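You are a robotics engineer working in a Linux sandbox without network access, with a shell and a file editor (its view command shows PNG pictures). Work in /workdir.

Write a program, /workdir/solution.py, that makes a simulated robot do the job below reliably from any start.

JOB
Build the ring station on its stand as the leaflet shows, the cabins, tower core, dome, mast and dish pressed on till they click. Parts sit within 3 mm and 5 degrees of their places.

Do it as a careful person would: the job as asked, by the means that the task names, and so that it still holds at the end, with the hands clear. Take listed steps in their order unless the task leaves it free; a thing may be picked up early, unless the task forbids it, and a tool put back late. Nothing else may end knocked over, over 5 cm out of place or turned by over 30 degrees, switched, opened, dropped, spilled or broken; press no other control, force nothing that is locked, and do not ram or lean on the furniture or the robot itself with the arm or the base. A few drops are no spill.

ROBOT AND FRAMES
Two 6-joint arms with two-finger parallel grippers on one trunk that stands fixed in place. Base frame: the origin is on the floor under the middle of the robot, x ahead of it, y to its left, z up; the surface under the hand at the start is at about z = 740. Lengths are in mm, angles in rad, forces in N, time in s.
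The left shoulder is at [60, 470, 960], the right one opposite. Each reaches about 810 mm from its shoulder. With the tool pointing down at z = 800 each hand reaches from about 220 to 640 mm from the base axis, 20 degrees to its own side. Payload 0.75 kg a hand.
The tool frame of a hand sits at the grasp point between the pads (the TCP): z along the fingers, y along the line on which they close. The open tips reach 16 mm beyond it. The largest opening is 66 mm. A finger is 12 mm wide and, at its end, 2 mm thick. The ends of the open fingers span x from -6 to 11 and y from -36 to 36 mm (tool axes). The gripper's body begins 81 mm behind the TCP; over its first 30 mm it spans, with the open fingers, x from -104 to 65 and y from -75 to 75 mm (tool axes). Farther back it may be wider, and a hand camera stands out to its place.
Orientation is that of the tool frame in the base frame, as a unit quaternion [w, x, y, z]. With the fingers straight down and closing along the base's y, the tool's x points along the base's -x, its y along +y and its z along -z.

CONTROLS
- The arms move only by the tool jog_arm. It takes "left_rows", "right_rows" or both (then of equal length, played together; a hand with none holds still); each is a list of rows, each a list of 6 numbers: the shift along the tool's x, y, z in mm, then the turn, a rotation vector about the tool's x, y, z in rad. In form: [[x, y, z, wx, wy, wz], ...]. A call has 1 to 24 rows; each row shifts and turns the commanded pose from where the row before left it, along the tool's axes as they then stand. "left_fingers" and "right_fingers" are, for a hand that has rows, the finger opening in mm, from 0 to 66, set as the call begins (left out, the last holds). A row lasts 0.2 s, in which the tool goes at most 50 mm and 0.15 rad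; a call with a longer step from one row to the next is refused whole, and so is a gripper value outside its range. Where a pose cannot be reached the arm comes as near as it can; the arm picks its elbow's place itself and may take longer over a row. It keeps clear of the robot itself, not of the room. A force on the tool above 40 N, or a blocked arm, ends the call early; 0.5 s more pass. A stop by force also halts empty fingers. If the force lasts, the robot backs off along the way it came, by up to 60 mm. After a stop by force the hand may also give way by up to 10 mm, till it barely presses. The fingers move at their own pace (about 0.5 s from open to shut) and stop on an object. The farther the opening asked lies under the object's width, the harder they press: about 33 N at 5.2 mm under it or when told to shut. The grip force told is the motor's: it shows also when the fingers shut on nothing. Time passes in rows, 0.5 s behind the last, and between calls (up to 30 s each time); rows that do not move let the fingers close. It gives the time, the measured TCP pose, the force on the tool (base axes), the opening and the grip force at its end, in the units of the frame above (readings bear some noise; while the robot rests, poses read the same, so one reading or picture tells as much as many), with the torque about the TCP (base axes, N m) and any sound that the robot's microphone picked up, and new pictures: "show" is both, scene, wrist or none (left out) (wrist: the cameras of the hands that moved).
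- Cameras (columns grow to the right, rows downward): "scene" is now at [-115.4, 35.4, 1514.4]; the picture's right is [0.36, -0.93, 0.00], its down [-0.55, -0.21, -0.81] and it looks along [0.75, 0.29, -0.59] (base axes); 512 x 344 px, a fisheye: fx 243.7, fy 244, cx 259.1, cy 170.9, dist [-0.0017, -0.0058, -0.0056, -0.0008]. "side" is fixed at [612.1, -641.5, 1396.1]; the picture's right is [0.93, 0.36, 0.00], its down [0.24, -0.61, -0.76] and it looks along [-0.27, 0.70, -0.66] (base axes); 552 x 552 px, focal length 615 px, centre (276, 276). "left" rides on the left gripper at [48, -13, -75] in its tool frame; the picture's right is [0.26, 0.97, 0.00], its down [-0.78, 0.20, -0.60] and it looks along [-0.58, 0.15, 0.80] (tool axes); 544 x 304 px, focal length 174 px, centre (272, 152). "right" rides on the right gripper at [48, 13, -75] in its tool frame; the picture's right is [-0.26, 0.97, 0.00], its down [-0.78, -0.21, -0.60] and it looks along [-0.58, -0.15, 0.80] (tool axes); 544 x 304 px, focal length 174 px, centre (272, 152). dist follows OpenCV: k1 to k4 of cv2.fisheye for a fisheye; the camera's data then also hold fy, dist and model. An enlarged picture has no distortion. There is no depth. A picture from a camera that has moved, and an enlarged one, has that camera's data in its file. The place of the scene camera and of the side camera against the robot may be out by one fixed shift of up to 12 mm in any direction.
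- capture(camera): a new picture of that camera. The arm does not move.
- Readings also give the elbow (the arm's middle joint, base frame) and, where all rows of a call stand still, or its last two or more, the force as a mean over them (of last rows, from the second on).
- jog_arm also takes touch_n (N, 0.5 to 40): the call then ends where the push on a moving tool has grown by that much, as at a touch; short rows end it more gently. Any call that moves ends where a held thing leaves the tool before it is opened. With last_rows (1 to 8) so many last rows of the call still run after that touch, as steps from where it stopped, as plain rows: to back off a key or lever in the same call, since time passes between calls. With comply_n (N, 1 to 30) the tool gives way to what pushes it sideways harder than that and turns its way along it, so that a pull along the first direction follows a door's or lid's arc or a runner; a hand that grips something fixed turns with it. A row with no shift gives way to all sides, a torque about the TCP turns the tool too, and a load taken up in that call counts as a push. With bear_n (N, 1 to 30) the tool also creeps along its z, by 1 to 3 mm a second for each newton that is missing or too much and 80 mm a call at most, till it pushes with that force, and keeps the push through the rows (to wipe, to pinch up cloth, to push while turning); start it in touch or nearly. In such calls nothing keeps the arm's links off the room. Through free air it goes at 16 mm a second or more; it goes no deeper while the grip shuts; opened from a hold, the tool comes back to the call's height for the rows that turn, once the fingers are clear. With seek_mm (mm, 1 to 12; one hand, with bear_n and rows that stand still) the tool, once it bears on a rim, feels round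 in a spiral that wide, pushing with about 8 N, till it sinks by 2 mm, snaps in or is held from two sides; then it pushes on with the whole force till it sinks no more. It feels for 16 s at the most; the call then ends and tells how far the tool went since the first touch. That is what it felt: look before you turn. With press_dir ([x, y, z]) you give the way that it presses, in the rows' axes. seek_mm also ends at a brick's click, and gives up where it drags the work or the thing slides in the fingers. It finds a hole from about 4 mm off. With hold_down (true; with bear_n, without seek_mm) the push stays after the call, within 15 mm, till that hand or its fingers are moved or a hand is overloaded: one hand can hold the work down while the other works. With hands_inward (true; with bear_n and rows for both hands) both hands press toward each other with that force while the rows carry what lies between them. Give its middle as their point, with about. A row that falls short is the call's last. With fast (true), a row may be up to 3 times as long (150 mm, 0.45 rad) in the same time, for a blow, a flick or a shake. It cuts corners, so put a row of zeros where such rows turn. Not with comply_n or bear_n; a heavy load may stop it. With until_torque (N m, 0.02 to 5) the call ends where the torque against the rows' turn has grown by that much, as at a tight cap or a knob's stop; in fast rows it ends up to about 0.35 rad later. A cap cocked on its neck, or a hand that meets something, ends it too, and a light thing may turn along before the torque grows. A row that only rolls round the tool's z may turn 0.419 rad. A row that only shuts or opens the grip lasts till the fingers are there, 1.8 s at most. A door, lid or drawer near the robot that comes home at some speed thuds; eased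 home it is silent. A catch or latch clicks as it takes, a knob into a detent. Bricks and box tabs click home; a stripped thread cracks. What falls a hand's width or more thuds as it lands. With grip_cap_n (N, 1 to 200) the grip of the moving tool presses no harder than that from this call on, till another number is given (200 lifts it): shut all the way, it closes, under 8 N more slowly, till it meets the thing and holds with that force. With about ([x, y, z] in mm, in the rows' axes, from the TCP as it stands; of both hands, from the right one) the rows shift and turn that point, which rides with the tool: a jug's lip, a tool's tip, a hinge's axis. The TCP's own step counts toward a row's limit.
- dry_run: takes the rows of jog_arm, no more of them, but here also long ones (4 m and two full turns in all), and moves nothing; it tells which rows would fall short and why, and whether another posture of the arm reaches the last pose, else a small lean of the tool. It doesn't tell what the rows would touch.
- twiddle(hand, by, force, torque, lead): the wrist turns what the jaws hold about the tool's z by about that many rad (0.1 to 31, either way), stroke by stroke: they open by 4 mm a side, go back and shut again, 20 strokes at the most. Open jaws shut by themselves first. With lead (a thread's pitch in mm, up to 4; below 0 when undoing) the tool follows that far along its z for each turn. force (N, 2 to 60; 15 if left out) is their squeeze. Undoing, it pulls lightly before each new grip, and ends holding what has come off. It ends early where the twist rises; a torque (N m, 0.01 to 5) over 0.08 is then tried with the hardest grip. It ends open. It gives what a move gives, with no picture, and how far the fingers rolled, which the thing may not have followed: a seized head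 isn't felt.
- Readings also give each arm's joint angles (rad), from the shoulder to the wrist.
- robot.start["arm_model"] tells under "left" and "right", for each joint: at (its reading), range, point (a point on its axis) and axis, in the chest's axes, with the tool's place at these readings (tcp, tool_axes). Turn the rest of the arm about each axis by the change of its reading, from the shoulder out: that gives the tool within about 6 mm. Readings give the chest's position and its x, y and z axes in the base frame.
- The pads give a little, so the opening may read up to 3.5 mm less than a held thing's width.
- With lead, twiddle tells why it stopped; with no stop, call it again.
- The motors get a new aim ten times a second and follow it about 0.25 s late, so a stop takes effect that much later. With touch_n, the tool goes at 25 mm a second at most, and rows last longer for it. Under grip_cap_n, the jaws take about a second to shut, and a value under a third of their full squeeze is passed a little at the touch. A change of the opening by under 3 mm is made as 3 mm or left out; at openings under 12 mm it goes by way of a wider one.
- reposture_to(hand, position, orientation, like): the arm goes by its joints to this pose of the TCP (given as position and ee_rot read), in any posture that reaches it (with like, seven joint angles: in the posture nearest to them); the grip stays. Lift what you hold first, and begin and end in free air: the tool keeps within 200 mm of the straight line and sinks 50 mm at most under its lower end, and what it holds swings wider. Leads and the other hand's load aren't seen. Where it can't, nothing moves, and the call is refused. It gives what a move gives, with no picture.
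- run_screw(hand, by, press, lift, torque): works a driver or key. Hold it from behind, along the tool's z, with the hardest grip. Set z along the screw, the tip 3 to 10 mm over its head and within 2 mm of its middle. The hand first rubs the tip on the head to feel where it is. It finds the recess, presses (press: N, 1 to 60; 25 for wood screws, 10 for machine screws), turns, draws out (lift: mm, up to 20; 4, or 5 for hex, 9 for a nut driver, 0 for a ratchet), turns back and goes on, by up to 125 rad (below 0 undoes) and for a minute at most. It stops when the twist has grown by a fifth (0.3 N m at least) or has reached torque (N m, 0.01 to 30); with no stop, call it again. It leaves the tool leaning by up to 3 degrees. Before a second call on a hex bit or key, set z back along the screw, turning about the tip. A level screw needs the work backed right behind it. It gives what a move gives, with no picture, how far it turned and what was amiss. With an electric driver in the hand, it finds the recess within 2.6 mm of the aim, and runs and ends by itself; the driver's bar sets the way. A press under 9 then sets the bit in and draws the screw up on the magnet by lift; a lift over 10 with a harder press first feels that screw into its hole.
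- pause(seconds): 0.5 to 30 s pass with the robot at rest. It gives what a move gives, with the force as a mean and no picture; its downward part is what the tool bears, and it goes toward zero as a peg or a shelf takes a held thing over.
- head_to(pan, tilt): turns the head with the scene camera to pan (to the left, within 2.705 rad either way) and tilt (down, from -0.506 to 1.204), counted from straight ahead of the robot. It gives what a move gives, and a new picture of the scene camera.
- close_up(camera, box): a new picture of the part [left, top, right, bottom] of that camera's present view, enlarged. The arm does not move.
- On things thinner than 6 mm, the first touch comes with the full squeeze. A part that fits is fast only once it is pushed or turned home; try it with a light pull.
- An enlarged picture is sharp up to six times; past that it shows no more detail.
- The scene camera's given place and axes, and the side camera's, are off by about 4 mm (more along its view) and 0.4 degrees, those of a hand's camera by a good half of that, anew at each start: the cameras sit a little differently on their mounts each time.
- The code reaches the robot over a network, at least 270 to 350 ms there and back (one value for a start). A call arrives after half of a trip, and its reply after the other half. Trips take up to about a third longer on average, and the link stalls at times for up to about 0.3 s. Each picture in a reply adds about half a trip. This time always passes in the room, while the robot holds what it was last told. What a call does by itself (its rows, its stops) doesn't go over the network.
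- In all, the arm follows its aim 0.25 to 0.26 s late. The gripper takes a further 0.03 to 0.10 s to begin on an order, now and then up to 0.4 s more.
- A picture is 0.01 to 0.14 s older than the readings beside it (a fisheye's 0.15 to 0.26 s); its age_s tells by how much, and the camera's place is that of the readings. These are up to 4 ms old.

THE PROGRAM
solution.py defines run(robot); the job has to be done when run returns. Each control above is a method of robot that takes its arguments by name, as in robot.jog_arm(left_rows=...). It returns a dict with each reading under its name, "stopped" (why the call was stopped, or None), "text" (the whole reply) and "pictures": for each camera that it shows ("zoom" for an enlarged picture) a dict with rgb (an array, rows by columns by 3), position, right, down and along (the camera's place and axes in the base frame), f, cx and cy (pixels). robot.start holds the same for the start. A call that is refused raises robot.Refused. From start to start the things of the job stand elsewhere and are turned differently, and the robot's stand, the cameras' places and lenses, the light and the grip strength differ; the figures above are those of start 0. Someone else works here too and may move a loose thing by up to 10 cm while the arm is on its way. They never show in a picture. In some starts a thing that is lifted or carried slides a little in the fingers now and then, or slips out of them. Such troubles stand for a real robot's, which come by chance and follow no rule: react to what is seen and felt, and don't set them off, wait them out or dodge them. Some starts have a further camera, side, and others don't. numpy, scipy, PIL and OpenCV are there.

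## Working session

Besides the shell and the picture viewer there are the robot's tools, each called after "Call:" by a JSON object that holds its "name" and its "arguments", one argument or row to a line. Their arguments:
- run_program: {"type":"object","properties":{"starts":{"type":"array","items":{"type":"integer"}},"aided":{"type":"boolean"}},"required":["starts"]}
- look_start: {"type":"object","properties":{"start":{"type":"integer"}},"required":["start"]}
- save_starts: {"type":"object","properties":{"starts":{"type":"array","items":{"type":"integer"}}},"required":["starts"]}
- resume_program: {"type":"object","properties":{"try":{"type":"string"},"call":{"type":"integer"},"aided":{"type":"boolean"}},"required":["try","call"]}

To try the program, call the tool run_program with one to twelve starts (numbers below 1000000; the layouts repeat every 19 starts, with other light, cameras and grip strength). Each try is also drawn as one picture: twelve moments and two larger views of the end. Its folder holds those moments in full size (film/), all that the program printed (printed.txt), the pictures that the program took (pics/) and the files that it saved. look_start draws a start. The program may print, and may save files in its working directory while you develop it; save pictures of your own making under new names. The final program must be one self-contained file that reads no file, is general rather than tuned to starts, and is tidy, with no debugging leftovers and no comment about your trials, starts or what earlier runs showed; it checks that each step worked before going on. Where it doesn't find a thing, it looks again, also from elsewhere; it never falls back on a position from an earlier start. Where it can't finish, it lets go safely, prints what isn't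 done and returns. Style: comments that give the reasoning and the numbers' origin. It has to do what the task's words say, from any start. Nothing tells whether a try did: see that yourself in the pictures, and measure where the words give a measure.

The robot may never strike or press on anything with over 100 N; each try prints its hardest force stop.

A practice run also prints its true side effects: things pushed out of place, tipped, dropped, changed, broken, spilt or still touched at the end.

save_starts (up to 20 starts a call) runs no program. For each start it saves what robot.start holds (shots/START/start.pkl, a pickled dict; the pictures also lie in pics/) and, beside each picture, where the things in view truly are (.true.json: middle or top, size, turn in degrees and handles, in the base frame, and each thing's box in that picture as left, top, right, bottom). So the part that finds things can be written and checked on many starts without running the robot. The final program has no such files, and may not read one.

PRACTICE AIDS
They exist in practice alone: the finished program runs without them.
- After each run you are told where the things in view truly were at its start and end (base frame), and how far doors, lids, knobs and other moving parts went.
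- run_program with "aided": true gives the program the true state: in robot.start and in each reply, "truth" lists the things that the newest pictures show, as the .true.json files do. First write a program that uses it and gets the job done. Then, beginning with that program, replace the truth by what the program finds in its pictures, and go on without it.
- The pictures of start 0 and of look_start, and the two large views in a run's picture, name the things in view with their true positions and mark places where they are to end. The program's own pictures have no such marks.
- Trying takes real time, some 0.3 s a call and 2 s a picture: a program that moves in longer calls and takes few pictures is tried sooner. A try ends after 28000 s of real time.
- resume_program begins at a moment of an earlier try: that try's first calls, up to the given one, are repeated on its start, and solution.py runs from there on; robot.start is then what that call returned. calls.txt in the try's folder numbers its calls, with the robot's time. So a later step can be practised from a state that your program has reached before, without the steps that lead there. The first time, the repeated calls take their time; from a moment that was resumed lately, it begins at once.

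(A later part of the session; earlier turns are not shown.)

```bash
cd /workdir; cat src/e_scene.py
```

```text
from d_arm import *
from scipy.spatial import cKDTree

# ---------------------------------------------------------------------------------------------
# What is on the table, as the head camera finds it
# ---------------------------------------------------------------------------------------------

TABLE = 740.
TRAY_FLOOR = 5.
NEAR_TILES = [(x, y) for x in (350, 640) for y in (270, -60, -390)]
ALL_TILES = NEAR_TILES + [(x, y) for x in (350, 640) for y in (590, -710)] + [(870, 400), (870, -450)]


class Kind:
    """What all parts of one kind share. A part's frame has its origin under it and z up as built.

    rests are the ways it can lie, the usual one first. symmetry counts the turns about z after which
    it looks the same. pinches are the places to hold it by: (middle, closing line, width, how far the
    fingertips reach past the middle, cost). entry is how far above its place it meets its pegs or its
    hole, and top the height at which fingertips can press on it, with their opening."""

    def __init__(self, name, paint, count, rests, symmetry, pinches=(), entry=0, top=None, clicks=False):
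        self.name, self.paint, self.count, self.symmetry, self.pinches = name, paint, count, symmetry, pinches
        self.entry, self.top, self.clicks = entry, top, clicks
        self.shape, self.sketch = SHAPES[name], SKETCHES[name]
        self.skin = self.shape.skin(2 if count else 10 if name == 'leaflet' else 3)
        self.tree = cKDTree(self.skin)
        self.middle, self.half = (self.skin.min(0) + self.skin.max(0)) / 2, np.ptp(self.skin, axis=0) / 2
        self.radius = norm(self.skin - self.middle, axis=1).max()
        self.spins = np.array([about_z(2 * PI * k / symmetry) for k in range(symmetry)])
        self.rests = []
        for R in rests:
            T = R @ shift(*-self.middle)
            self.rests.append(shift(0, 0, -carry(T, self.skin)[:, 2].min()) @ T)

    def lying(self, T):
        """Which rest the pose T is nearest to, and all poses that look like T and lie in that way."""
        poses, ups = T @ self.spins, np.array([R[2, :3] for R in self.rests])
        if self.symmetry == ROUND:       # a round part's x axis is put where the rests have it
            poses = T @ about_z(np.arctan2(-T[2, 1], -T[2, 0])) @ self.spins
        alike = poses[:, 2, :3] @ ups.T
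        k = alike.max(0).argmax()
        return k, poses if abs(ups[k][2]) > .99 else poses[[alike[:, k].argmax()]]


FLAT, OVER = pose(), about_x(PI)
ROUND = 24      # a round part counts as having this many equal headings
ACROSS, ALONG = (0, 1, 0), (1, 0, 0)
KINDS = {k.name: k for k in [
    Kind('stand', GREY, 0, [FLAT], 2),
    Kind('ring_tray', SLATE, 0, [FLAT], 1),
    Kind('tower_tray', SLATE, 0, [FLAT], 1),
    Kind('leaflet', 0, 0, [FLAT], 1),
    Kind('cabin', ORANGE, 4, [FLAT, about_x(PI / 2), OVER, about_y(PI / 2)], 2,
         [((0, 0, 10), ACROSS, 19.7, 6, 0), ((0, 0, 10), ALONG, 41.5, 6, .5)], 9, (18.5, 0), True),
    Kind('segment', WHITE, 4, [FLAT, OVER], 1,
         [((80.6 * np.cos(a) - 80, 80.6 * np.sin(a), 4.75), (np.cos(a), np.sin(a), 0), 17, 3.5, 4 * a * a)
          for a in rad([0, 10, -10, 20, -20, 29, -29])], 19, (9.5, 0)),
    Kind('deck', BLUE, 1, [FLAT, OVER], ROUND, [((0, 0, 5), ACROSS, 50, 3.5, 0)], 19, (10, 22)),
    Kind('dish', YELLOW, 1, [FLAT, OVER, about_y(rad(52))], ROUND, [((0, 0, 16), ACROSS, 36, 5, 0)], 7, (13, 8), True),
    Kind('mast', RED, 1, [about_y(rad(96))], ROUND,
         [((0, 0, 22), ACROSS, 9.6, 3.5, 0), ((0, 0, 27), ACROSS, 9.6, 3.5, .5)], 9, (42, 0), True),
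    Kind('dome', WHITE, 1, [FLAT, about_y(rad(100)), OVER], ROUND, [((0, 0, 6), ACROSS, 34, 4.5, 0)], 9, (23, 5), True),
    Kind('panel', NAVY, 2, [FLAT, about_x(PI / 2)], 2,
         [((0, 0, 68), ACROSS, 4, 6, 0), ((10, 0, 71), ACROSS, 4, 4, .6), ((-10, 0, 71), ACROSS, 4, 4, .6),
          ((0, 0, 71), ALONG, 32, 4, .7), ((0, 0, 60), ALONG, 32, 5, .7), ((0, 0, 45), ALONG, 32, 5, 1)], 12, (76, 0)),
    Kind('core', GREY, 1, [about_y(PI / 2), FLAT], ROUND,
         [((0, 0, 24), ACROSS, 28, 7, 0), ((0, 0, 38), ACROSS, 28, 5, 1), ((0, 0, 54), ACROSS, 9.9, 4, 3)], 14, (63, 0), True)]}


class Thing:
    def __init__(self, kind, T, merit=1.):
        self.kind, self.T, self.merit = kind, T, merit
        self.failed = []        # the hands and grasps that didn't hold it
        self.relays = 0         # how often it has been set down
        self.clicked, self.home, self.high, self.pushes = False, False, 0., 0      # of a part on the stand

    @property
    def trouble(self):
        return len(self.failed)

    def failures(self, arm, grasp):
        """The added cost of trying again what has failed before."""
        return sum(1 + 3 * (a is arm and norm(apart(g.G, grasp.G) * (1, 1, 1, 20, 20, 20)) < 8) for a, g in self.failed)

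    @property
    def centre(self):
        return carry(self.T, self.kind.middle)

    def points(self):
        return carry(self.T, self.kind.skin)

    def overlaps(self, other):
        if norm(self.centre - other.centre) > self.kind.radius + other.kind.radius:
            return False
        return (other.kind.tree.query(carry(inv(other.T), self.points()))[0] < 3).mean() > .12


class Scene:
    """The stand, the trays, the leaflet, the loose parts and the parts built so far."""

    def __init__(self, robot):
        self.robot = robot
        self.stand, self.trays, self.leaflet = None, [], None
        self.loose, self.built = [], []        # a built part's T is in the stand's frame
        self.phantoms = []                     # parts that a closer look didn't bear out
        self.station = SHAPES['stand']
        self.head = None
        self.slip = np.zeros(3)                # the head camera's true place less its stated one

    def station_without(self, thing):
        return SHAPES['stand'] + join(t.kind.shape.at(t.T) for t in self.built if t is not thing)

    def set_built(self, built):
        self.built = built
        self.station = self.station_without(None)

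    def floor(self, P):
        """The height of the table or tray under these points."""
        P = np.asarray(P)
        z = np.full(P.shape[:-1], TABLE)
        for tray in self.trays:
            inside = (np.abs(carry(inv(tray.T), P)[..., :2]) < tray.kind.half[:2]).all(-1)
            z = np.where(inside, TABLE + TRAY_FLOOR, z)
        return z

    def inland(self, point):
        """How far a point lies inside the area that trays and stand span. That is surely table; its edges aren't known."""
        corners = [carry(t.T, np.array(rectangle(-1, 1, -1, 1, 0)) * t.kind.half) for t in self.trays]
        hull = cv2.convexHull(np.concatenate(corners + [carry(self.stand.T, circle(90, 0))])[:, :2].astype(np.float32))
        return cv2.pointPolygonTest(hull, (float(point[0]), float(point[1])), True)

    def holders(self):
        """The poses of panels that stand in the tower tray's two holders."""
        return [t.T @ shift(97, y, TRAY_FLOOR + 1) @ about_z(PI / 2) for t in self.trays if t.kind.name == 'tower_tray' for y in (-45, 45)]

    def holder_of(self, kind, T):
        near = [H for H in self.holders() if kind.name == 'panel' and norm(carry(H, kind.middle) - carry(T, kind.middle)) < 20]
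        return near[0] if near else None

    def resting(self, kind, T):
        """T set flat on the table or tray, in the way of lying that it is nearest to."""
        holder = self.holder_of(kind, T)
        if holder is not None:
            return holder
        rest, (T, *_) = kind.lying(T)
        up, middle = T[:3, :3] @ kind.rests[rest][2, :3], carry(T, kind.middle)
        R = turn(unit(np.cross(up, UP)) * angle(up, UP)) @ T[:3, :3]
        return pose(R, (*middle[:2], self.floor(middle) + carry(kind.rests[rest], kind.middle)[2])) @ shift(*-kind.middle)

    def photograph(self, spots):
        """A sharp view from the head, pieced together from enlargements round these spots on the table."""
        if self.head is None:
            self.head = View(self.robot.head_to(pan=-.05, tilt=.9)['pictures']['scene'])
        tiles = []
        for x, y in spots:
            C = carry(inv(self.head.camera), (x, y, TABLE))
            off = np.hypot(*C[:2])
            u, v = self.head.c + self.head.f * np.arctan2(off, C[2]) * C[:2] / off      # the fisheye's projection
            tiles.append(View(self.robot.close_up(camera='scene', box=[u - 52, v - 52, u + 52, v + 52])['pictures']['zoom']))
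        view = mosaic(tiles, 1000.)      # about a pixel to the millimetre, which the search is made for
        return view.variant(shift(*self.slip) @ view.camera)

    def correct_slip(self, d):
        """The head camera has turned out to stand d from where it was taken to, and so has all that it saw."""
        self.slip = self.slip + d
        for thing in [self.stand, self.leaflet] + self.trays + self.loose:
            if thing:
                thing.T = shift(*d) @ thing.T

    def drop_on_floor(self, view, T, kind, height):
        """T slid along the line of sight until the part's middle is at that height."""
        centre = carry(T, kind.middle)
        return shift(*view.on_level(view.project(centre), height) - centre) @ T

    def find_large(self, view, kind, shape, spots, headings, reach):
        """The stand, a tray or the leaflet: the best match near any of the spots."""
        tries = []
        for spot in spots:
            piece = view.around(carry(shift(*spot), kind.middle), kind.radius + reach)
            tries += [(*sweep(shape, shift(*spot) @ about_z(a), piece, reach), piece) for a in headings]
        fits = []
        for _, T, piece in sorted(tries, key=lambda t: -t[0])[:4]:
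            T = self.drop_on_floor(view, T, kind, TABLE + kind.middle[2])
            fits.append(Fit(shape, [piece], T, doubt(T, (15, 15, 6 if self.stand is None else 1), (.3, .3, 4))))
        return max(fits, key=lambda f: f.score)

    def find_stand(self, view):
        """Its black foot is the darkest large patch on the table."""
        dark = -cv2.blur(np.log(view.rgb[::4, ::4].max(2).astype(np.float32) + 10), (22, 18))
        P = view.on_level(np.stack(np.meshgrid(np.arange(dark.shape[1]), np.arange(dark.shape[0])), -1) * 4, TABLE)
        dark -= cv2.blur(dark, (50, 50)) + 9 * ((P[..., 0] < 300) | (P[..., 0] > 720) | (np.abs(P[..., 1] + 60) > 400))
        spots = []
        for _ in range(3):
            spots.append(P.reshape(-1, 3)[dark.argmax()])
            dark[norm(P - spots[-1], axis=-1) < 80] = -99
        fit = self.find_large(view, KINDS['stand'], self.station, spots, np.arange(0, 2 * PI if self.built else PI, rad(6)), 45)
        if fit.match < .5:
            raise Trouble('the stand is not to be seen')
        return fit.T

    def first_survey(self):
        view = self.photograph(NEAR_TILES)
        T = self.find_stand(view)
        # The stand's size in the picture tells how far the camera is off along its line of sight.
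        along = unit(T[:3, 3] - view.camera[:3, 3])
        self.slip = along * (TABLE - T[2, 3]) / along[2]
        view = view.variant(shift(*self.slip) @ view.camera)
        self.stand = Thing(KINDS['stand'], level(shift(*self.slip) @ T))
        y = T[1, 3]
        for name, spots in (('ring_tray', [(450, y + 250)]), ('tower_tray', [(450, y - 240)]), ('leaflet', [(660, y - 120), (660, y + 30)])):
            fit = self.find_large(view, KINDS[name], SHAPES[name], [(*s, TABLE) for s in spots], rad(np.arange(-16, 17, 2.5)), 140)
            if fit.match > .4:
                thing = Thing(KINDS[name], level(fit.T))
                if name == 'leaflet':
                    self.leaflet = thing
                else:
                    self.trays.append(thing)
        self.find_parts(view)

    def judge(self, view, kind, T, cov):
        """Fits a part near T. Its merit, up to 1, tells how well its edges and its colour are borne out."""
        piece = view.around(carry(T, kind.middle), kind.radius + 15)
        fit = Fit(kind.sketch, [piece], T, cov, first=1)
        mask = cv2.erode(piece.silhouette(kind.sketch, fit.T), np.ones((2, 2))) > 0
        filled = piece.likeness(kind.paint)[mask].mean() if mask.any() else 0
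        return Thing(kind, fit.T, (fit.match + fit.rim) / 2 * min(1, .25 + 1.5 * filled) * fit.count / (fit.count + 3))

    def seeds(self, view, kind, count, within):
        """The pixels round which most edges of the kind's colour lie that no known thing explains."""
        free = 1 - view.mask(view.cover[view.cover[:, :, 2].max(1) < 150])       # the hand's own fingers
        for shape, T in self.solids() + [(SHAPES['leaflet'], self.leaflet.T @ shift(0, 0, 6))] * bool(self.leaflet):
            free[view.silhouette(shape, T) > 0] = 0
        for tray in self.trays:
            for u in Contour(tray.kind.shape, tray.T, view, 3000).u:
                cv2.circle(free, (round(u[0]), round(u[1])), 3, 0, -1)
        edges = view.once('edges', lambda: norm(np.dstack(view.slopes(1.)), axis=2))
        heat = edges ** 2 / (edges ** 2 + .04 ** 2) * view.likeness(kind.paint) * cv2.erode(free, np.ones((5, 5)))
        heat = cv2.GaussianBlur(heat.astype(np.float32), (0, 0), 8)[::4, ::4].copy()
        P = view.on_level(np.stack(np.meshgrid(np.arange(heat.shape[1]), np.arange(heat.shape[0])), -1) * 4, TABLE)
        heat[(P[..., 0] < 240) | (np.hypot(P[..., 0] - 60, np.abs(P[..., 1]) - 470) > 780) | (np.abs(P[..., 1]) > 750)] = 0
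        out = []
        while len(out) < count and heat.max() > .015:
            v, u = np.unravel_index(heat.argmax(), heat.shape)
            out += [(4 * u, 4 * v)] * (self.inland(P[v, u]) > -within)
            cv2.circle(heat, (int(u), int(v)), int(3 + kind.radius / 7), 0, -1)
        return out

    def candidates(self, view, kind, seed, rests):
        """The best fits of a part that lies, in one of these ways, at about that pixel."""
        tries, reach = [], 12 + kind.radius * .6
        for rest in rests:
            height = carry(rest, kind.middle)[2]
            spot = view.on_level(seed, TABLE + TRAY_FLOOR + height) - height * UP
            piece = view.around(spot + height * UP, kind.radius + reach)
            same = kind.symmetry if abs(rest[2, 2]) > .99 else 1
            for a in np.arange(0, 2 * PI / same - .01, rad(10 if kind.radius > 40 else 15)):
                tries.append((*sweep(kind.sketch, shift(*spot) @ about_z(a) @ rest, piece, reach), height))
        out = []
        for score, T, height in sorted(tries, key=lambda t: -t[0])[:4 * len(rests) + 8 * (kind.count == 1)]:
            T = self.drop_on_floor(view, T, kind, self.floor(carry(T, kind.middle)) + height)
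            out.append(self.judge(view, kind, T, doubt(T, (8, 8, 2), (5, 5, 12))))
        return out

    def find_parts(self, view, within=170):
        """Confirms the trays and the loose parts in a view, then searches up to within mm outside them for the other parts."""
        for tray in self.trays:
            fit = Fit(tray.kind.shape, [view], tray.T, doubt(tray.T, (5, 5, .5), (.2, .2, 2)))
            if fit.match > .5 and view.shows(tray.points()[::50] + 12 * UP) > .7:
                tray.T = level(fit.T)
        view = view.variant(cover=self.furniture())
        for thing in self.loose[:]:
            if view.shows(thing.points()[::10] + 3 * UP) > .7:
                new = self.judge(view, thing.kind, thing.T, doubt(thing.T, (5, 5, 1), (2, 2, 5)))
                if new.merit > .4 and norm(new.centre - thing.centre) < 14:
                    thing.T = new.T
                else:
                    self.loose.remove(thing)
        # Clear matches in the usual way of lying are taken first, so that they can't be mistaken for others.
        for most_rests, least_merit in ((1, .5), (4, .4)):
            for kind in (k for k in KINDS.values() if self.missing(k)):
                if kind.name == 'panel' and most_rests == 1:
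                    found, least = [self.judge(view, kind, H, doubt(H, (3, 3, .5), 1)) for H in self.holders()], .35
                else:
                    seeds, least = self.seeds(view, kind, 2 + 3 * self.missing(kind), within), least_merit
                    found = [t for seed in seeds for t in self.candidates(view, kind, seed, kind.rests[:most_rests])]
                for thing in sorted(found, key=lambda t: -t.merit):
                    mistaken = any(t.kind is kind and norm(t.centre - thing.centre) < 12 for t in self.phantoms)
                    if thing.merit > least and self.missing(kind) and not mistaken and not any(map(thing.overlaps, self.loose)):
                        self.loose.append(thing)

    def stand_seen(self):
        """The stand's pose as the head camera has it now."""
        view = self.photograph([self.stand.T[:2, 3] + (25, 0)])
        fit = Fit(self.station, [view], self.stand.T, doubt(self.stand.T, (4, 4, .5), (.2, .2, 2)))
        return level(fit.T if fit.match > .55 else self.find_stand(self.photograph(NEAR_TILES)))

    def survey(self, tiles=NEAR_TILES, within=170):
        view = self.photograph(tiles)
        fit = Fit(self.station, [view.around(self.stand.centre, 170)], self.stand.T, doubt(self.stand.T, (4, 4, .5), (.2, .2, 2)))
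        if fit.match < .55 or norm(fit.T[:2, 3] - self.stand.T[:2, 3]) > 5:
            self.move_stand(self.find_stand(view))
        self.find_parts(view, within)

    def move_stand(self, T):
        """The stand looks the same after half a turn; of the two, the pose nearer the last one is kept."""
        self.stand.T = level(T @ about_z(PI * (T[:3, 0] @ self.stand.T[:3, 0] < 0)))

    def missing(self, kind):
        return kind.count - sum(t.kind is kind for t in self.loose + self.built)

    def furniture(self):
        return [(self.station, self.stand.T)] + [(t.kind.shape, t.T) for t in self.trays]

    def solids(self):
        return [(self.station, self.stand.T)] + [(t.kind.shape, t.T) for t in self.loose]


def level(T):
    """T set flat on the table."""
    return shift(T[0, 3], T[1, 3], TABLE) @ about_z(np.arctan2(T[1, 0], T[0, 0]))
```

```bash
cd /workdir; cat src/f_plan.py
```

```text
from e_scene import *

# ---------------------------------------------------------------------------------------------
# Planning: which hand takes which part how, so that it can also put it in its place
# ---------------------------------------------------------------------------------------------

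# The hand in the tool's frame. A finger's sections: z, x from and to, y from and to (outward from its pad).
FINGER = np.array([[-81, -19, 19, 8, 28], [-58, -19, 25, 8, 29], [-48, -19, 23, 8, 29], [-37, -19.5, 19.5, 4.9, 24.2],
                   [15.6, -2, 9, 0, 2.6]])
# Its body, wrist, camera housing and camera, each as its least and its greatest corner.
BOXES = np.array([[(-36, -75, -111), (36, 75, -81)], [(-42, -50, -230), (42, 50, -111)],
                  [(-106, -24, -135), (-36, 24, -88)], [(36, -27, -105), (66, 27, -68)]], float)
CORNERS = np.array([[(b[i, 0], b[j, 1], b[k, 2]) for i in (0, 1) for j in (0, 1) for k in (0, 1)] for b in BOXES]).reshape(-1, 3)
BODY_ROOM = 5.      # the body keeps this much more room than the fingertips, being farther from where the camera aims
PLAY = 4.           # room between each open finger and the part as the hand comes down
RELEASE = 3.        # and as it lets go
SIGHT = unit(TIP - (48, 0, -75))        # from the hand's camera to its fingertips


def hand_gap(P, narrow, wide):
    """About how far the nearest of the points (tool frame) is from the hand, while it opens from narrow to wide."""
    gap = 50.
    x, y, z = P[(np.abs(P[:, 0]) < 50) & (P[:, 2] > -81) & (P[:, 2] < 60)].T
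    if len(x):
        x0, x1, y0, y1 = (np.interp(z, FINGER[:, 0], FINGER[:, k]) for k in range(1, 5))
        gap = np.max([x0 - x, x - x1, y0 + narrow / 2 - np.abs(y), np.abs(y) - y1 - wide / 2, z - 15.6], 0).min()
    P = P[P[:, 2] < -30]
    for low, high in BOXES if len(P) else ():
        gap = min(gap, np.maximum(low - P, P - high).max(1).min() - BODY_ROOM)
    return gap


def tightness(gap, least=-1.):
    return np.inf if gap < least else max(0, 2.5 - gap) ** 2 / 2


class Space:
    """Everything that a hand or a carried part could run into, as points."""

    def __init__(self, scene, without=None):
        self.scene = scene
        fixed = [t.points() for t in [scene.stand, scene.leaflet] + scene.trays + scene.loose if t and t is not without]
        P = np.concatenate(fixed + [carry(scene.stand.T, t.points()) for t in scene.built if t is not without])
        self.P = P[P[:, 2] > TABLE + TRAY_FLOOR + 1.5]
        self.tree = cKDTree(self.P)
        self.coarse = self.P[np.unique(np.round(self.P / 8), axis=0, return_index=True)[1]]

    def gap(self, T, narrow, wide, fine=True):
        """The room round a hand at T: to things, and to the table or tray under it."""
        near = self.P[np.abs(self.P - T[:3, 3]).max(1) < 70] if fine else self.P[:0]
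        gap = hand_gap(carry(inv(T), np.r_[near, self.coarse]), narrow, wide)
        tips = carry(T, [(x, y, 15.6) for x in (-2, 9) for y in (-wide / 2 - 2, wide / 2 + 2)])
        body = carry(T, CORNERS)
        return min(gap, (tips[:, 2] - self.scene.floor(tips)).min() + 1.5, body[:, 2].min() - TABLE - TRAY_FLOOR - BODY_ROOM)

    def part_gap(self, kind, T):
        return self.tree.query(carry(T, kind.skin[::5]), distance_upper_bound=40)[0].min()

    def cost(self, T, width, opening, least):
        """What it costs to have the hand come down to T and go up again, open round a part."""
        gap = np.inf
        for lift in (0, 12, 35):
            gap = min(gap, self.gap(shift(0, 0, lift) @ T, width + 1, opening))
            if gap < least:
                break
        return tightness(gap, least)


class Grasp:
    """G is the tool's pose in the part's frame.

    A skewed grasp comes in turned about the vertical, and the closing fingers swing the part round."""

    def __init__(self, G, width, cost, skew=np.eye(4), slack=0.):
        self.G, self.width, self.cost = G, width, cost
        self.skew, self.opening = skew, min(width + 2 * PLAY + slack, 66)

    def skewed(self, up, a):
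        about = shift(*carry(self.G, TIP))
        return Grasp(self.G, self.width, self.cost + 2 + 10 * a * a, about @ pose(turn(a * up)) @ inv(about), 25 * abs(a))


@lru_cache(None)
def grasps(kind, rest):
    """The ways to hold a part that lies so: each level pinch, either way round, leaning about the closing line."""
    R, out = kind.rests[rest], []
    up = R[2, :3]
    for middle, line, width, depth, cost in kind.pinches:
        if abs(up @ line) > .2:
            continue
        for y in (np.array(line, float), -np.array(line, float)):
            z = -unit(up - (up @ y) * y)
            for lean in rad(np.arange(-91, 92, 7)):
                G = pose(np.c_[np.cross(y, z), y, z], middle) @ about_y(lean) @ shift(*depth * UP - TIP)
                # The fingertips' lower corner stays a millimetre above the floor.
                lift = max(0, 1.2 - carry(R @ G, [(-1.1, 0, 15.6), (8.4, 0, 15.6)])[:, 2].min())
                G = shift(*lift * up) @ G
                clear = carry(R @ G, CORNERS)[:, 2].min() > BODY_ROOM + 2
                if clear and lift < depth - .3 and hand_gap(carry(inv(G), kind.skin), width + 2 * PLAY, 66) > 0:
                    out.append(Grasp(G, width, cost + (lean / .8) ** 2 + 2 * (lift / depth) ** 2))
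    return out


@lru_cache(None)
def presses(kind):
    """The ways to set the fingertips on top of a part, by their ends or, leaning, by their lower corners."""
    (height, opening), out = kind.top, []
    for lean in rad(np.arange(-48, 49, 8)):
        G = shift(0, 0, height) @ DOWN @ about_y(lean) @ shift(*np.sign(lean) * np.array([4., 0, 0]) - TIP)
        if hand_gap(carry(inv(shift(0, 0, 2) @ G), kind.skin), opening, opening) > 0:
            out.append(Grasp(G, opening, 4 * lean * lean))
    return out


class Choices:
    """One hand's poses for each grasp (rows) of a part at each of some poses (columns), with their costs.

    Reach is costed for all at once. Room is slow to reckon, so it is added only where a plan would use it."""

    def __init__(self, arm, space, grasps, poses, least=-1., above=0., picking=False):
        self.space, self.grasps, self.least = space, grasps, least
        self.arm, self.openings = arm, [g.opening if picking else g.width + 2 * RELEASE for g in grasps]
        self.tools = poses @ np.reshape([g.skew @ g.G if picking else g.G for g in grasps], (-1, 1, 4, 4))
        strain = np.maximum(arm.strain(self.tools), arm.strain(shift(0, 0, above) @ self.tools)) if above else arm.strain(self.tools)
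        # The camera judges distance least well, so it should look down on the part rather than across.
        lean, slant = (np.arccos(np.clip(-self.tools[..., 2, :3] @ line, -1, 1)) for line in (UP, SIGHT))
        self.costs = strain + .5 * lean ** 2 + (2.5 if above else .7) * slant ** 2
        if picking:      # a hand that is already over the part had better not turn far
            near = norm(arm.tool()[:3, 3] - poses[0][:3, 3]) < 200
            self.costs += (1.5 if near else .1) * np.abs(arm.joints_for(self.tools) - arm.q)[..., 3:].max(-1)
        self.known = np.zeros(self.costs.shape, bool)

    def confirm(self, b, k):
        """True if that cost was final already."""
        if self.known[b, k]:
            return True
        self.known[b, k] = True
        self.costs[b, k] += self.space.cost(self.tools[b, k], self.grasps[b].width, self.openings[b], self.least)
        return False

    def best(self):
        """The final cost and the column of each grasp's best pose."""
        for b, row in enumerate(self.costs):
            while np.isfinite(row.min()) and not self.confirm(b, row.argmin()):
                pass
        return self.costs.min(1), self.costs.argmin(1)


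class Plan:
    """arm takes thing, which lies at source, by grasp and brings it to target: into its place, or else onto the table."""

    def __init__(self, cost, arm, thing, grasp, source, target, place):
        self.cost, self.arm, self.thing, self.grasp = cost, arm, thing, grasp
        self.source, self.target, self.place = source, target, place

    @property
    def tool(self):
        """The hand's pose for taking the thing."""
        return self.source @ self.grasp.skew @ self.grasp.G


def cheapest(plans):
    return min((p for p in plans if p and np.isfinite(p.cost)), key=lambda p: p.cost, default=None)


class Planner:
    RELAY = 5.      # the cost of setting a part down and taking it anew

    def __init__(self, scene, arms):
        self.scene, self.arms = scene, arms

    def picks(self, arm, thing, space):
        """The grasps by which that hand can take the thing, with their costs and the thing's pose for each."""
        rest, poses = thing.kind.lying(thing.T)
        options = grasps(thing.kind, rest)
        costs, k = Choices(arm, space, options, poses, picking=True).best()
        if min(costs, default=0) > 6 and len(poses) < ROUND:
            options = options + [g.skewed(poses[0][2, :3], a) for g in options for a in (-.6, -.3, .3, .6)]
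            costs, k = Choices(arm, space, options, poses, picking=True).best()
        costs = costs + [g.cost + thing.failures(arm, g) for g in options]
        return [(costs[b], options[b], poses[k[b]]) for b in np.argsort(costs) if np.isfinite(costs[b])]

    def fittings(self, arm, kind, options, places, space):
        """For each grasp: the cost of its best way into one of the places, the part's pose there, and the place."""
        poses = np.concatenate([self.scene.stand.T @ place @ kind.spins for place in places])
        costs, k = Choices(arm, space, options, poses, least=.5, above=30).best()
        return [(cost, poses[i], places[i // kind.symmetry]) for cost, i in zip(costs, k)]

    def direct(self, thing, places, arms):
        space, plans = Space(self.scene, thing), []
        for arm in arms:
            picks = self.picks(arm, thing, space)
            if picks:
                ends = self.fittings(arm, thing.kind, [p[1] for p in picks], places, space)
                plans += [Plan(a + b, arm, thing, grasp, source, target, place)
                          for (a, grasp, source), (b, target, place) in zip(picks, ends)]
        return cheapest(plans)

    def spots(self, kind, rest, space):
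        """Poses on bare table or tray, between the arms, where a part has room to be set down."""
        out = []
        for x in np.arange(310, 610, 30):
            for y in np.arange(-420, 331, 30):
                if self.scene.inland((x, y)) > 25 and space.tree.query((x, y, TABLE + 10))[0] > 22:
                    for a in np.arange(24) * PI / 12:
                        out.append(shift(x, y, self.scene.floor((x, y, 0))) @ about_z(a) @ kind.rests[rest])
        return np.array(out)

    def by_relay(self, thing, places, arms, held=None):
        """The first half of the best way that sets the thing down once, for the other hand or another grasp."""
        kind, space, best = thing.kind, Space(self.scene, thing), None
        firsts = [(arm, held or self.picks(arm, thing, space)[:40]) for arm in arms]
        for rest in RELAY_RESTS.get(kind.name, (0,)):
            spots = self.spots(kind, rest, space)
            same = kind.symmetry if abs(kind.rests[rest][2, 2]) > .99 else 1
            halves = [[], []]
            for arm, picks in firsts:
                if picks:
                    halves[0].append((Choices(arm, space, [p[1] for p in picks], spots, 1.), np.array([p[0] for p in picks]), picks))
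            for arm in self.arms:
                options = grasps(kind, rest)
                costs = np.array([f[0] + g.cost for f, g in zip(self.fittings(arm, kind, options, places, space), options)])
                keep = [b for b in np.argsort(costs)[:25] if np.isfinite(costs[b])]
                if keep:
                    halves[1].append((Choices(arm, space, [options[b] for b in keep], spots, 1.), costs[keep], None))
            if not all(halves):
                continue
            crowding = np.full(len(spots) // same, np.nan)
            members = np.arange(len(spots)).reshape(-1, same, 24 // same).transpose(0, 2, 1).reshape(-1, same)
            for _ in range(1500):
                totals = [np.array([(c.costs + extra[:, None]).min(0) for c, extra, _ in half]) for half in halves]
                total = sum(t.min(0)[members].min(1) for t in totals) + np.nan_to_num(crowding, nan=0, posinf=np.inf)
                n = total.argmin()
                if not total[n] < (best.cost - self.RELAY if best else np.inf):
                    break
                if np.isnan(crowding[n]):
                    for m in np.argsort(total)[:40]:
                        crowding[m] = tightness(space.part_gap(kind, spots[members[m, 0]]) / 6, 1)
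                    continue
                chosen = []
                for half, t in zip(halves, totals):
                    h, i = np.unravel_index(t[:, members[n]].argmin(), (len(half), same))
                    choices, extra, picks = half[h]
                    chosen.append((choices, (choices.costs[:, members[n, i]] + extra).argmin(), members[n, i], picks))
                if all([choices.confirm(b, k) for choices, b, k, _ in chosen]):
                    choices, b, k, picks = chosen[0]
                    best = Plan(total[n] + self.RELAY, choices.arm, thing, picks[b][1], picks[b][2], spots[k], None)
                    break
        return best

    def plan(self, things, places, arms=None):
        """The cheapest next move for any of the things, or None."""
        best = cheapest(self.direct(t, places, arms or self.arms) for t in things)
        for thing in sorted(things, key=lambda t: t.trouble):
            if best is None or best.place is not None and best.cost > self.RELAY + 4:
                best = cheapest([best, self.by_relay(thing, places, arms or self.arms)])
                if best:
                    break
        return best

    def onward(self, arm, places):
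        """How to go on with a part in the hand, as it sits there: into one of the places, or else down somewhere."""
        held, space, best = arm.held, Space(self.scene), None
        kind, grasp = held.kind, Grasp(inv(held.P), held.width, 0)
        if places:
            (cost, target, place), = self.fittings(arm, kind, [grasp], places, space)
            best = cheapest([Plan(cost, arm, held.thing, grasp, None, target, place)])
            best = best or self.by_relay(held.thing, places, [arm], [(0, grasp, None)])
        return best or self.aside(arm, held.thing, [(0, grasp, None)], space)

    def aside(self, arm, thing, picks, space):
        """The best of these picks for setting the thing down wherever there is room, lying as it did."""
        spots = self.spots(thing.kind, thing.kind.lying(thing.T)[0], space)
        choices = Choices(arm, space, [p[1] for p in picks], spots, 1.)
        choices.costs += [tightness(space.part_gap(thing.kind, T) / 6, 1) + 9 * (norm(T[:3, 3] - thing.T[:3, 3]) < 60) for T in spots]
        return cheapest(Plan(a + b, arm, thing, grasp, source, spots[k], None) for (a, grasp, source), b, k in zip(picks, *choices.best()))

    def pressing(self, thing):
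        """A hand and its pose for pressing on a part that stands on its pegs."""
        space, options = Space(self.scene, thing), presses(thing.kind)
        poses = np.array([self.scene.stand.T @ thing.T @ about_z(k * PI / 12) for k in range(24)])
        return cheapest(Plan(cost + grasp.cost, arm, thing, grasp, None, poses[k], thing.T) for arm in self.arms
                        for grasp, cost, k in zip(options, *Choices(arm, space, options, poses, .5, 30).best()))


RELAY_RESTS = {'core': (1,), 'panel': (1,), 'cabin': (0, 1)}     # the rests that a part is set down in, if not its first

# The leaflet's steps: each kind with its places in the stand's frame.
STEPS = [('segment', [about_z(PI / 4 + k * PI / 2) @ shift(80, 0, 48) for k in range(4)]),
         ('cabin', [about_z(k * PI / 2) @ shift(80, 0, 58) @ about_z(PI / 2) for k in range(4)]),
         ('core', [shift(0, 0, 48)]),
         ('deck', [shift(0, 0, 92)]),
         ('dome', [shift(0, 0, 102)]),
         ('mast', [shift(0, 0, 116.5)]),
         ('dish', [shift(0, 0, 151.5)]),
         ('panel', [shift(48, 0, 48), shift(-48, 0, 48)])]
```

```bash
cd /workdir; cat src/g_job.py
```

```text
from f_plan import *

# ---------------------------------------------------------------------------------------------
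# Moving about, and calibrating the arms
# ---------------------------------------------------------------------------------------------

PARKED = {'left': shift(200, 520, 1100) @ DOWN, 'right': shift(200, -560, 1100) @ DOWN}     # out of the head's view
# Ways (mm ahead and up) to shift a stop on a route when the leaflet, a panel or the robot's plate is too near.
DETOURS = [(0, 0), (0, 25), (-25, 0), (25, 0), (0, 50), (-50, 10), (50, 10), (0, 90), (-80, 40), (50, 90), (0, 150), (-120, 80)]
# The expected size of the six joints' offsets (rad) and of the hand's own shift (mm).
OFFSET_SIZE = np.r_[rad([1.5, 1, 1, 3, 2.5, 2.5]), 1.5, 1.5, 2.5]


def say(*words, **more):    #DEBUG
    pass    #DEBUG


class Workplace:
    """The two arms and the scene. One arm works at a time, while the other is parked."""

    def __init__(self, robot):
        self.robot, self.scene = robot, Scene(robot)
        self.arms = [Arm(robot, 'left'), Arm(robot, 'right')]
        self.sightings, self.stand_poses, self.head_shift = [], [], np.zeros(2)

    def skyline(self):
        """The height that clears the station, wherever it may have been moved to."""
        return TABLE + self.scene.station.ends[..., 2].max() + 15

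    def lowest(self, arm, T):
        P = np.r_[CORNERS, [TIP + (0, y, 0) for y in (-arm.opening / 2, arm.opening / 2)]]
        if arm.held:
            P = np.r_[P, carry(arm.held.P, arm.held.kind.skin[::10])]
        return carry(T, P)[:, 2].min()

    def room(self, arm, q, space):
        """The room round a hand and what it holds."""
        T = arm.tool(q)
        gaps = [arm.plate_gap(T, q), space.gap(T, 0, 66, False)]
        return min(gaps + [space.part_gap(arm.held.kind, T @ arm.held.P)] if arm.held else gaps)

    def raised(self, arm, q, height, ahead=0):
        """The joint angles q with the hand's lowest point brought to that height; the wrist stays as it is if it can't follow."""
        T = arm.tool(q)
        high = arm.joints_for(arm.within_reach(shift(ahead, 0, height - self.lowest(arm, T)) @ T))
        if high[4] < LOW[4] or np.abs(high - q)[3:].max() > 1.2:
            high[3:] = q[3:]
        return np.clip(high, LOW, HIGH)

    def route(self, arm, goal):
        """Stops on the way to goal: just over the skyline, so that a part that slips doesn't fall far, and round what is higher."""
        space = Space(self.scene)
        heights = [max(self.skyline(), self.lowest(arm, arm.tool(q))) for q in (arm.q, goal)]
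        ends = [self.raised(arm, q, height) for q, height in zip((arm.q, goal), heights)]
        step = apart(*map(arm.tool, ends))
        count = int(max(norm(step[:3]) / 40, np.abs(ends[1] - ends[0]).max() / .3)) + 2
        stops = []
        for k, (q, height) in enumerate(zip(np.linspace(*ends, count), np.linspace(*heights, count))):
            options = []
            for ahead, up in DETOURS if 0 < k < count - 1 else DETOURS[:2]:
                stop = self.raised(arm, q, height + up, ahead)
                options.append((min(self.room(arm, stop, space), 18), stop))
                if options[-1][0] == 18:
                    break
            stops.append(max(options, key=lambda o: o[0])[1])
        return stops

    def travel(self, arm, T, opening=None):
        for other in self.arms:
            if other is not arm and T is not PARKED[arm.name]:
                self.park(other)
        goal, arm.parked = np.clip(arm.joints_for(arm.within_reach(T)), LOW, HIGH), False
        direct = self.scene.stand is None or not differ(arm.tool(), T, 60, 17)
        arm.follow([goal] if direct else self.route(arm, goal) + [goal], 25 if arm.held else 40, opening)
        arm.command(arm.aim)        # a long run of jogs leaves the command some mm off

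    def park(self, arm):
        if not arm.parked:
            self.travel(arm, PARKED[arm.name])
            arm.parked = True

    def withdraw(self, arm):
        """Takes a held part out of the head's view of the stand, but keeps it over a tray in case it slips."""
        spots = [np.array([x, -270 * arm.side]) for x in (380, 440, 500)]
        poses = []
        for spot in spots:
            yaw = arm.side * np.arctan2(*(spot - arm.shoulder[:2])[::-1])
            T = arm.tool(np.r_[yaw, arm.q[1:]])
            poses.append(shift(*spot - T[:2, 3], self.skyline() + 5 - self.lowest(arm, T)) @ T)
        self.travel(arm, min(poses, key=arm.strain))

    def clear_view(self):
        for arm in self.arms:
            self.withdraw(arm) if arm.held else self.park(arm)

    def lookouts(self, arm, point, near, far, count):
        """Easy poses, clear of everything, from which the hand's camera looks at a point from near to far mm away."""
        dice, space, tools = np.random.default_rng(1), Space(self.scene), []
        sight = arm.eye[:3, :3] @ unit(np.array([0, -.4, 1]))        # above the fingers in the picture
        for _ in range(2500):
            R = turn(np.r_[dice.uniform(-.8, .8, 2), 0]) @ (about_z(dice.uniform(-PI, PI)) @ DOWN)[:3, :3]
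            T = pose(R, point - R @ (arm.eye[:3, 3] + sight * dice.uniform(near, far)))
            if (R @ sight)[2] < -.55 and arm.strain(T) < 2:
                if self.lowest(arm, T) > self.skyline() + 30 and space.gap(T, 0, 66, False) > 30:
                    tools.append(T)
                    if len(tools) == count:
                        break
        return tools

    def scan(self, arm, point):
        """Searches the table round a point from straight above, where the hand's camera sees more than the head's."""
        def camera(T):
            return (T @ arm.eye)[:3, 3]
        tools = self.lookouts(arm, point, 380, 480, 60)
        if tools:
            self.travel(arm, min(tools, key=lambda T: angle(camera(T) - point, UP) + .05 * arm.strain(T)), 66)
            tiles = [arm.look(point + (x, y, 0) + circle(135, 0, 8), 1) for x in (-95, 95) for y in (-95, 95)]
            view = mosaic(tiles, camera(arm.tool())[2] - TABLE)
            self.scene.find_parts(view)
            say('scan', len(self.scene.loose), [(t.kind.name[:4], round(float(t.merit), 2)) for t in self.scene.loose], show=(view, [(t.kind.shape, t.T) for t in self.scene.loose + self.scene.trays]))    #DEBUG

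    def viewpoints(self, arm, count):
        """Poses from which to look at the stand, chosen one by one to tell most about the joints' offsets."""
        stand, gains = self.scene.stand.T, []
        tools = self.lookouts(arm, stand[:3, 3] + 45 * UP, 190, 330, 120)
        for T in tools:
            q, S = arm.joints_for(T), inv(T) @ stand
            moved = [inv(arm.tool(q + d[:6]) @ shift(*d[6:9])) @ stand @ shift(*d[9:11], 0) @ about_z(d[11]) for d in np.eye(12) * 1e-4]
            J = np.array([apart(S, M) for M in moved]).T * 1e4
            far = norm(S[:3, 3]) / 200
            gains.append(J.T @ inv(doubt_from(stand, T, .4, .2) + doubt(stand, .3 * far ** 2, .15 * far)) @ J)
        known, chosen = np.diag(np.r_[OFFSET_SIZE, 8, 8, .02] ** -2), []
        for _ in range(min(count, len(tools))):
            k = max(set(range(len(tools))) - set(chosen), key=lambda k: np.linalg.slogdet(known + gains[k])[1])
            known = known + gains[k]
            chosen.append(k)
        route, q = [], arm.q
        while chosen:
            k = min(chosen, key=lambda k: np.abs(arm.joints_for(tools[k]) - q).max())
            chosen.remove(k)
            route.append(tools[k])
            q = arm.joints_for(tools[k])
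        return route

    def solve_offsets(self):
        """Least squares over all sightings: each arm's offsets, the head camera's slip, and the stand's poses."""
        def stands(x):
            return [shift(*x[18:20] + d[:2], 0) @ T @ about_z(d[2]) for T, d in zip(self.stand_poses, x[20:].reshape(-1, 3))]

        def misfit(x):
            for arm, part in zip(self.arms, x[:18].reshape(2, 9)):
                arm.offset, arm.reach = part[:6], part[6:]
            poses = stands(x)
            return np.concatenate([x / size] + [weight @ apart(S, inv(arm.tool(q)) @ poses[k]) for arm, q, S, weight, k in self.sightings])
        size = np.r_[OFFSET_SIZE, OFFSET_SIZE, 10, 10, np.tile([1.5, 1.5, .01], len(self.stand_poses))]
        x = least_squares(misfit, np.zeros(len(size)), x_scale=size, loss='soft_l1', f_scale=2).x
        misfit(x)
        self.scene.correct_slip(np.r_[x[18:20] - self.head_shift, 0])
        self.head_shift, self.scene.stand.T = x[18:20], stands(x)[-1]

    def calibrate(self, arm):
        """Looks at the stand from several sides. If it was moved meanwhile, the views count for nothing."""
        scene, first = self.scene, len(self.sightings)
        scene.move_stand(scene.stand_seen())
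        self.stand_poses.append(shift(*-self.head_shift, 0) @ scene.stand.T)
        try:
            for T in self.viewpoints(arm, 7):
                self.travel(arm, T, 66)
                if arm.eye is arm.eye_read:
                    arm.find_eye()
                rough = len(self.sightings) - first < 2
                view = arm.look(scene.stand.points(), 1.7 if rough else 1.2)
                cov = doubt_from(scene.stand.T, view.tool, *((8, 3) if rough else (3, 1.5))) + doubt(scene.stand.T, 3, 1)
                fit = locate(scene.station, view, scene.stand.T, cov, 55 if rough else 25, rad([-8, -4, 0, 4, 8] if rough else [-3, 0, 3]))
                fit = Fit(scene.station, [view], fit.T, cov)
                say('calibrate', arm.name, 'match %.2f' % fit.match, apart(scene.stand.T, fit.T) * (1, 1, 1, 57, 57, 57))    #DEBUG
                if fit.match > .55:
                    weight = np.linalg.cholesky(inv(4 * fit.cov + doubt_from(fit.T, view.tool, .4, .2))).T
                    self.sightings.append((arm, view.q, inv(view.tool) @ fit.T, weight, len(self.stand_poses) - 1))
                    self.solve_offsets()
            self.park(arm)
            moved = apart(shift(*self.head_shift, 0) @ self.stand_poses[-1], scene.stand_seen())
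            say('stand moved', moved, np.degrees(arm.offset), arm.reach, scene.slip, arm.eye[:3, 3] - arm.eye_read[:3, 3])    #DEBUG
            arm.calibrated = norm(moved[:2]) < 4 and len(self.sightings) - first >= 4
        finally:
            if not arm.calibrated:
                del self.sightings[first:]
                self.solve_offsets()
        if not arm.calibrated:
            raise Trouble(f'the {arm.name} arm is not calibrated')
```

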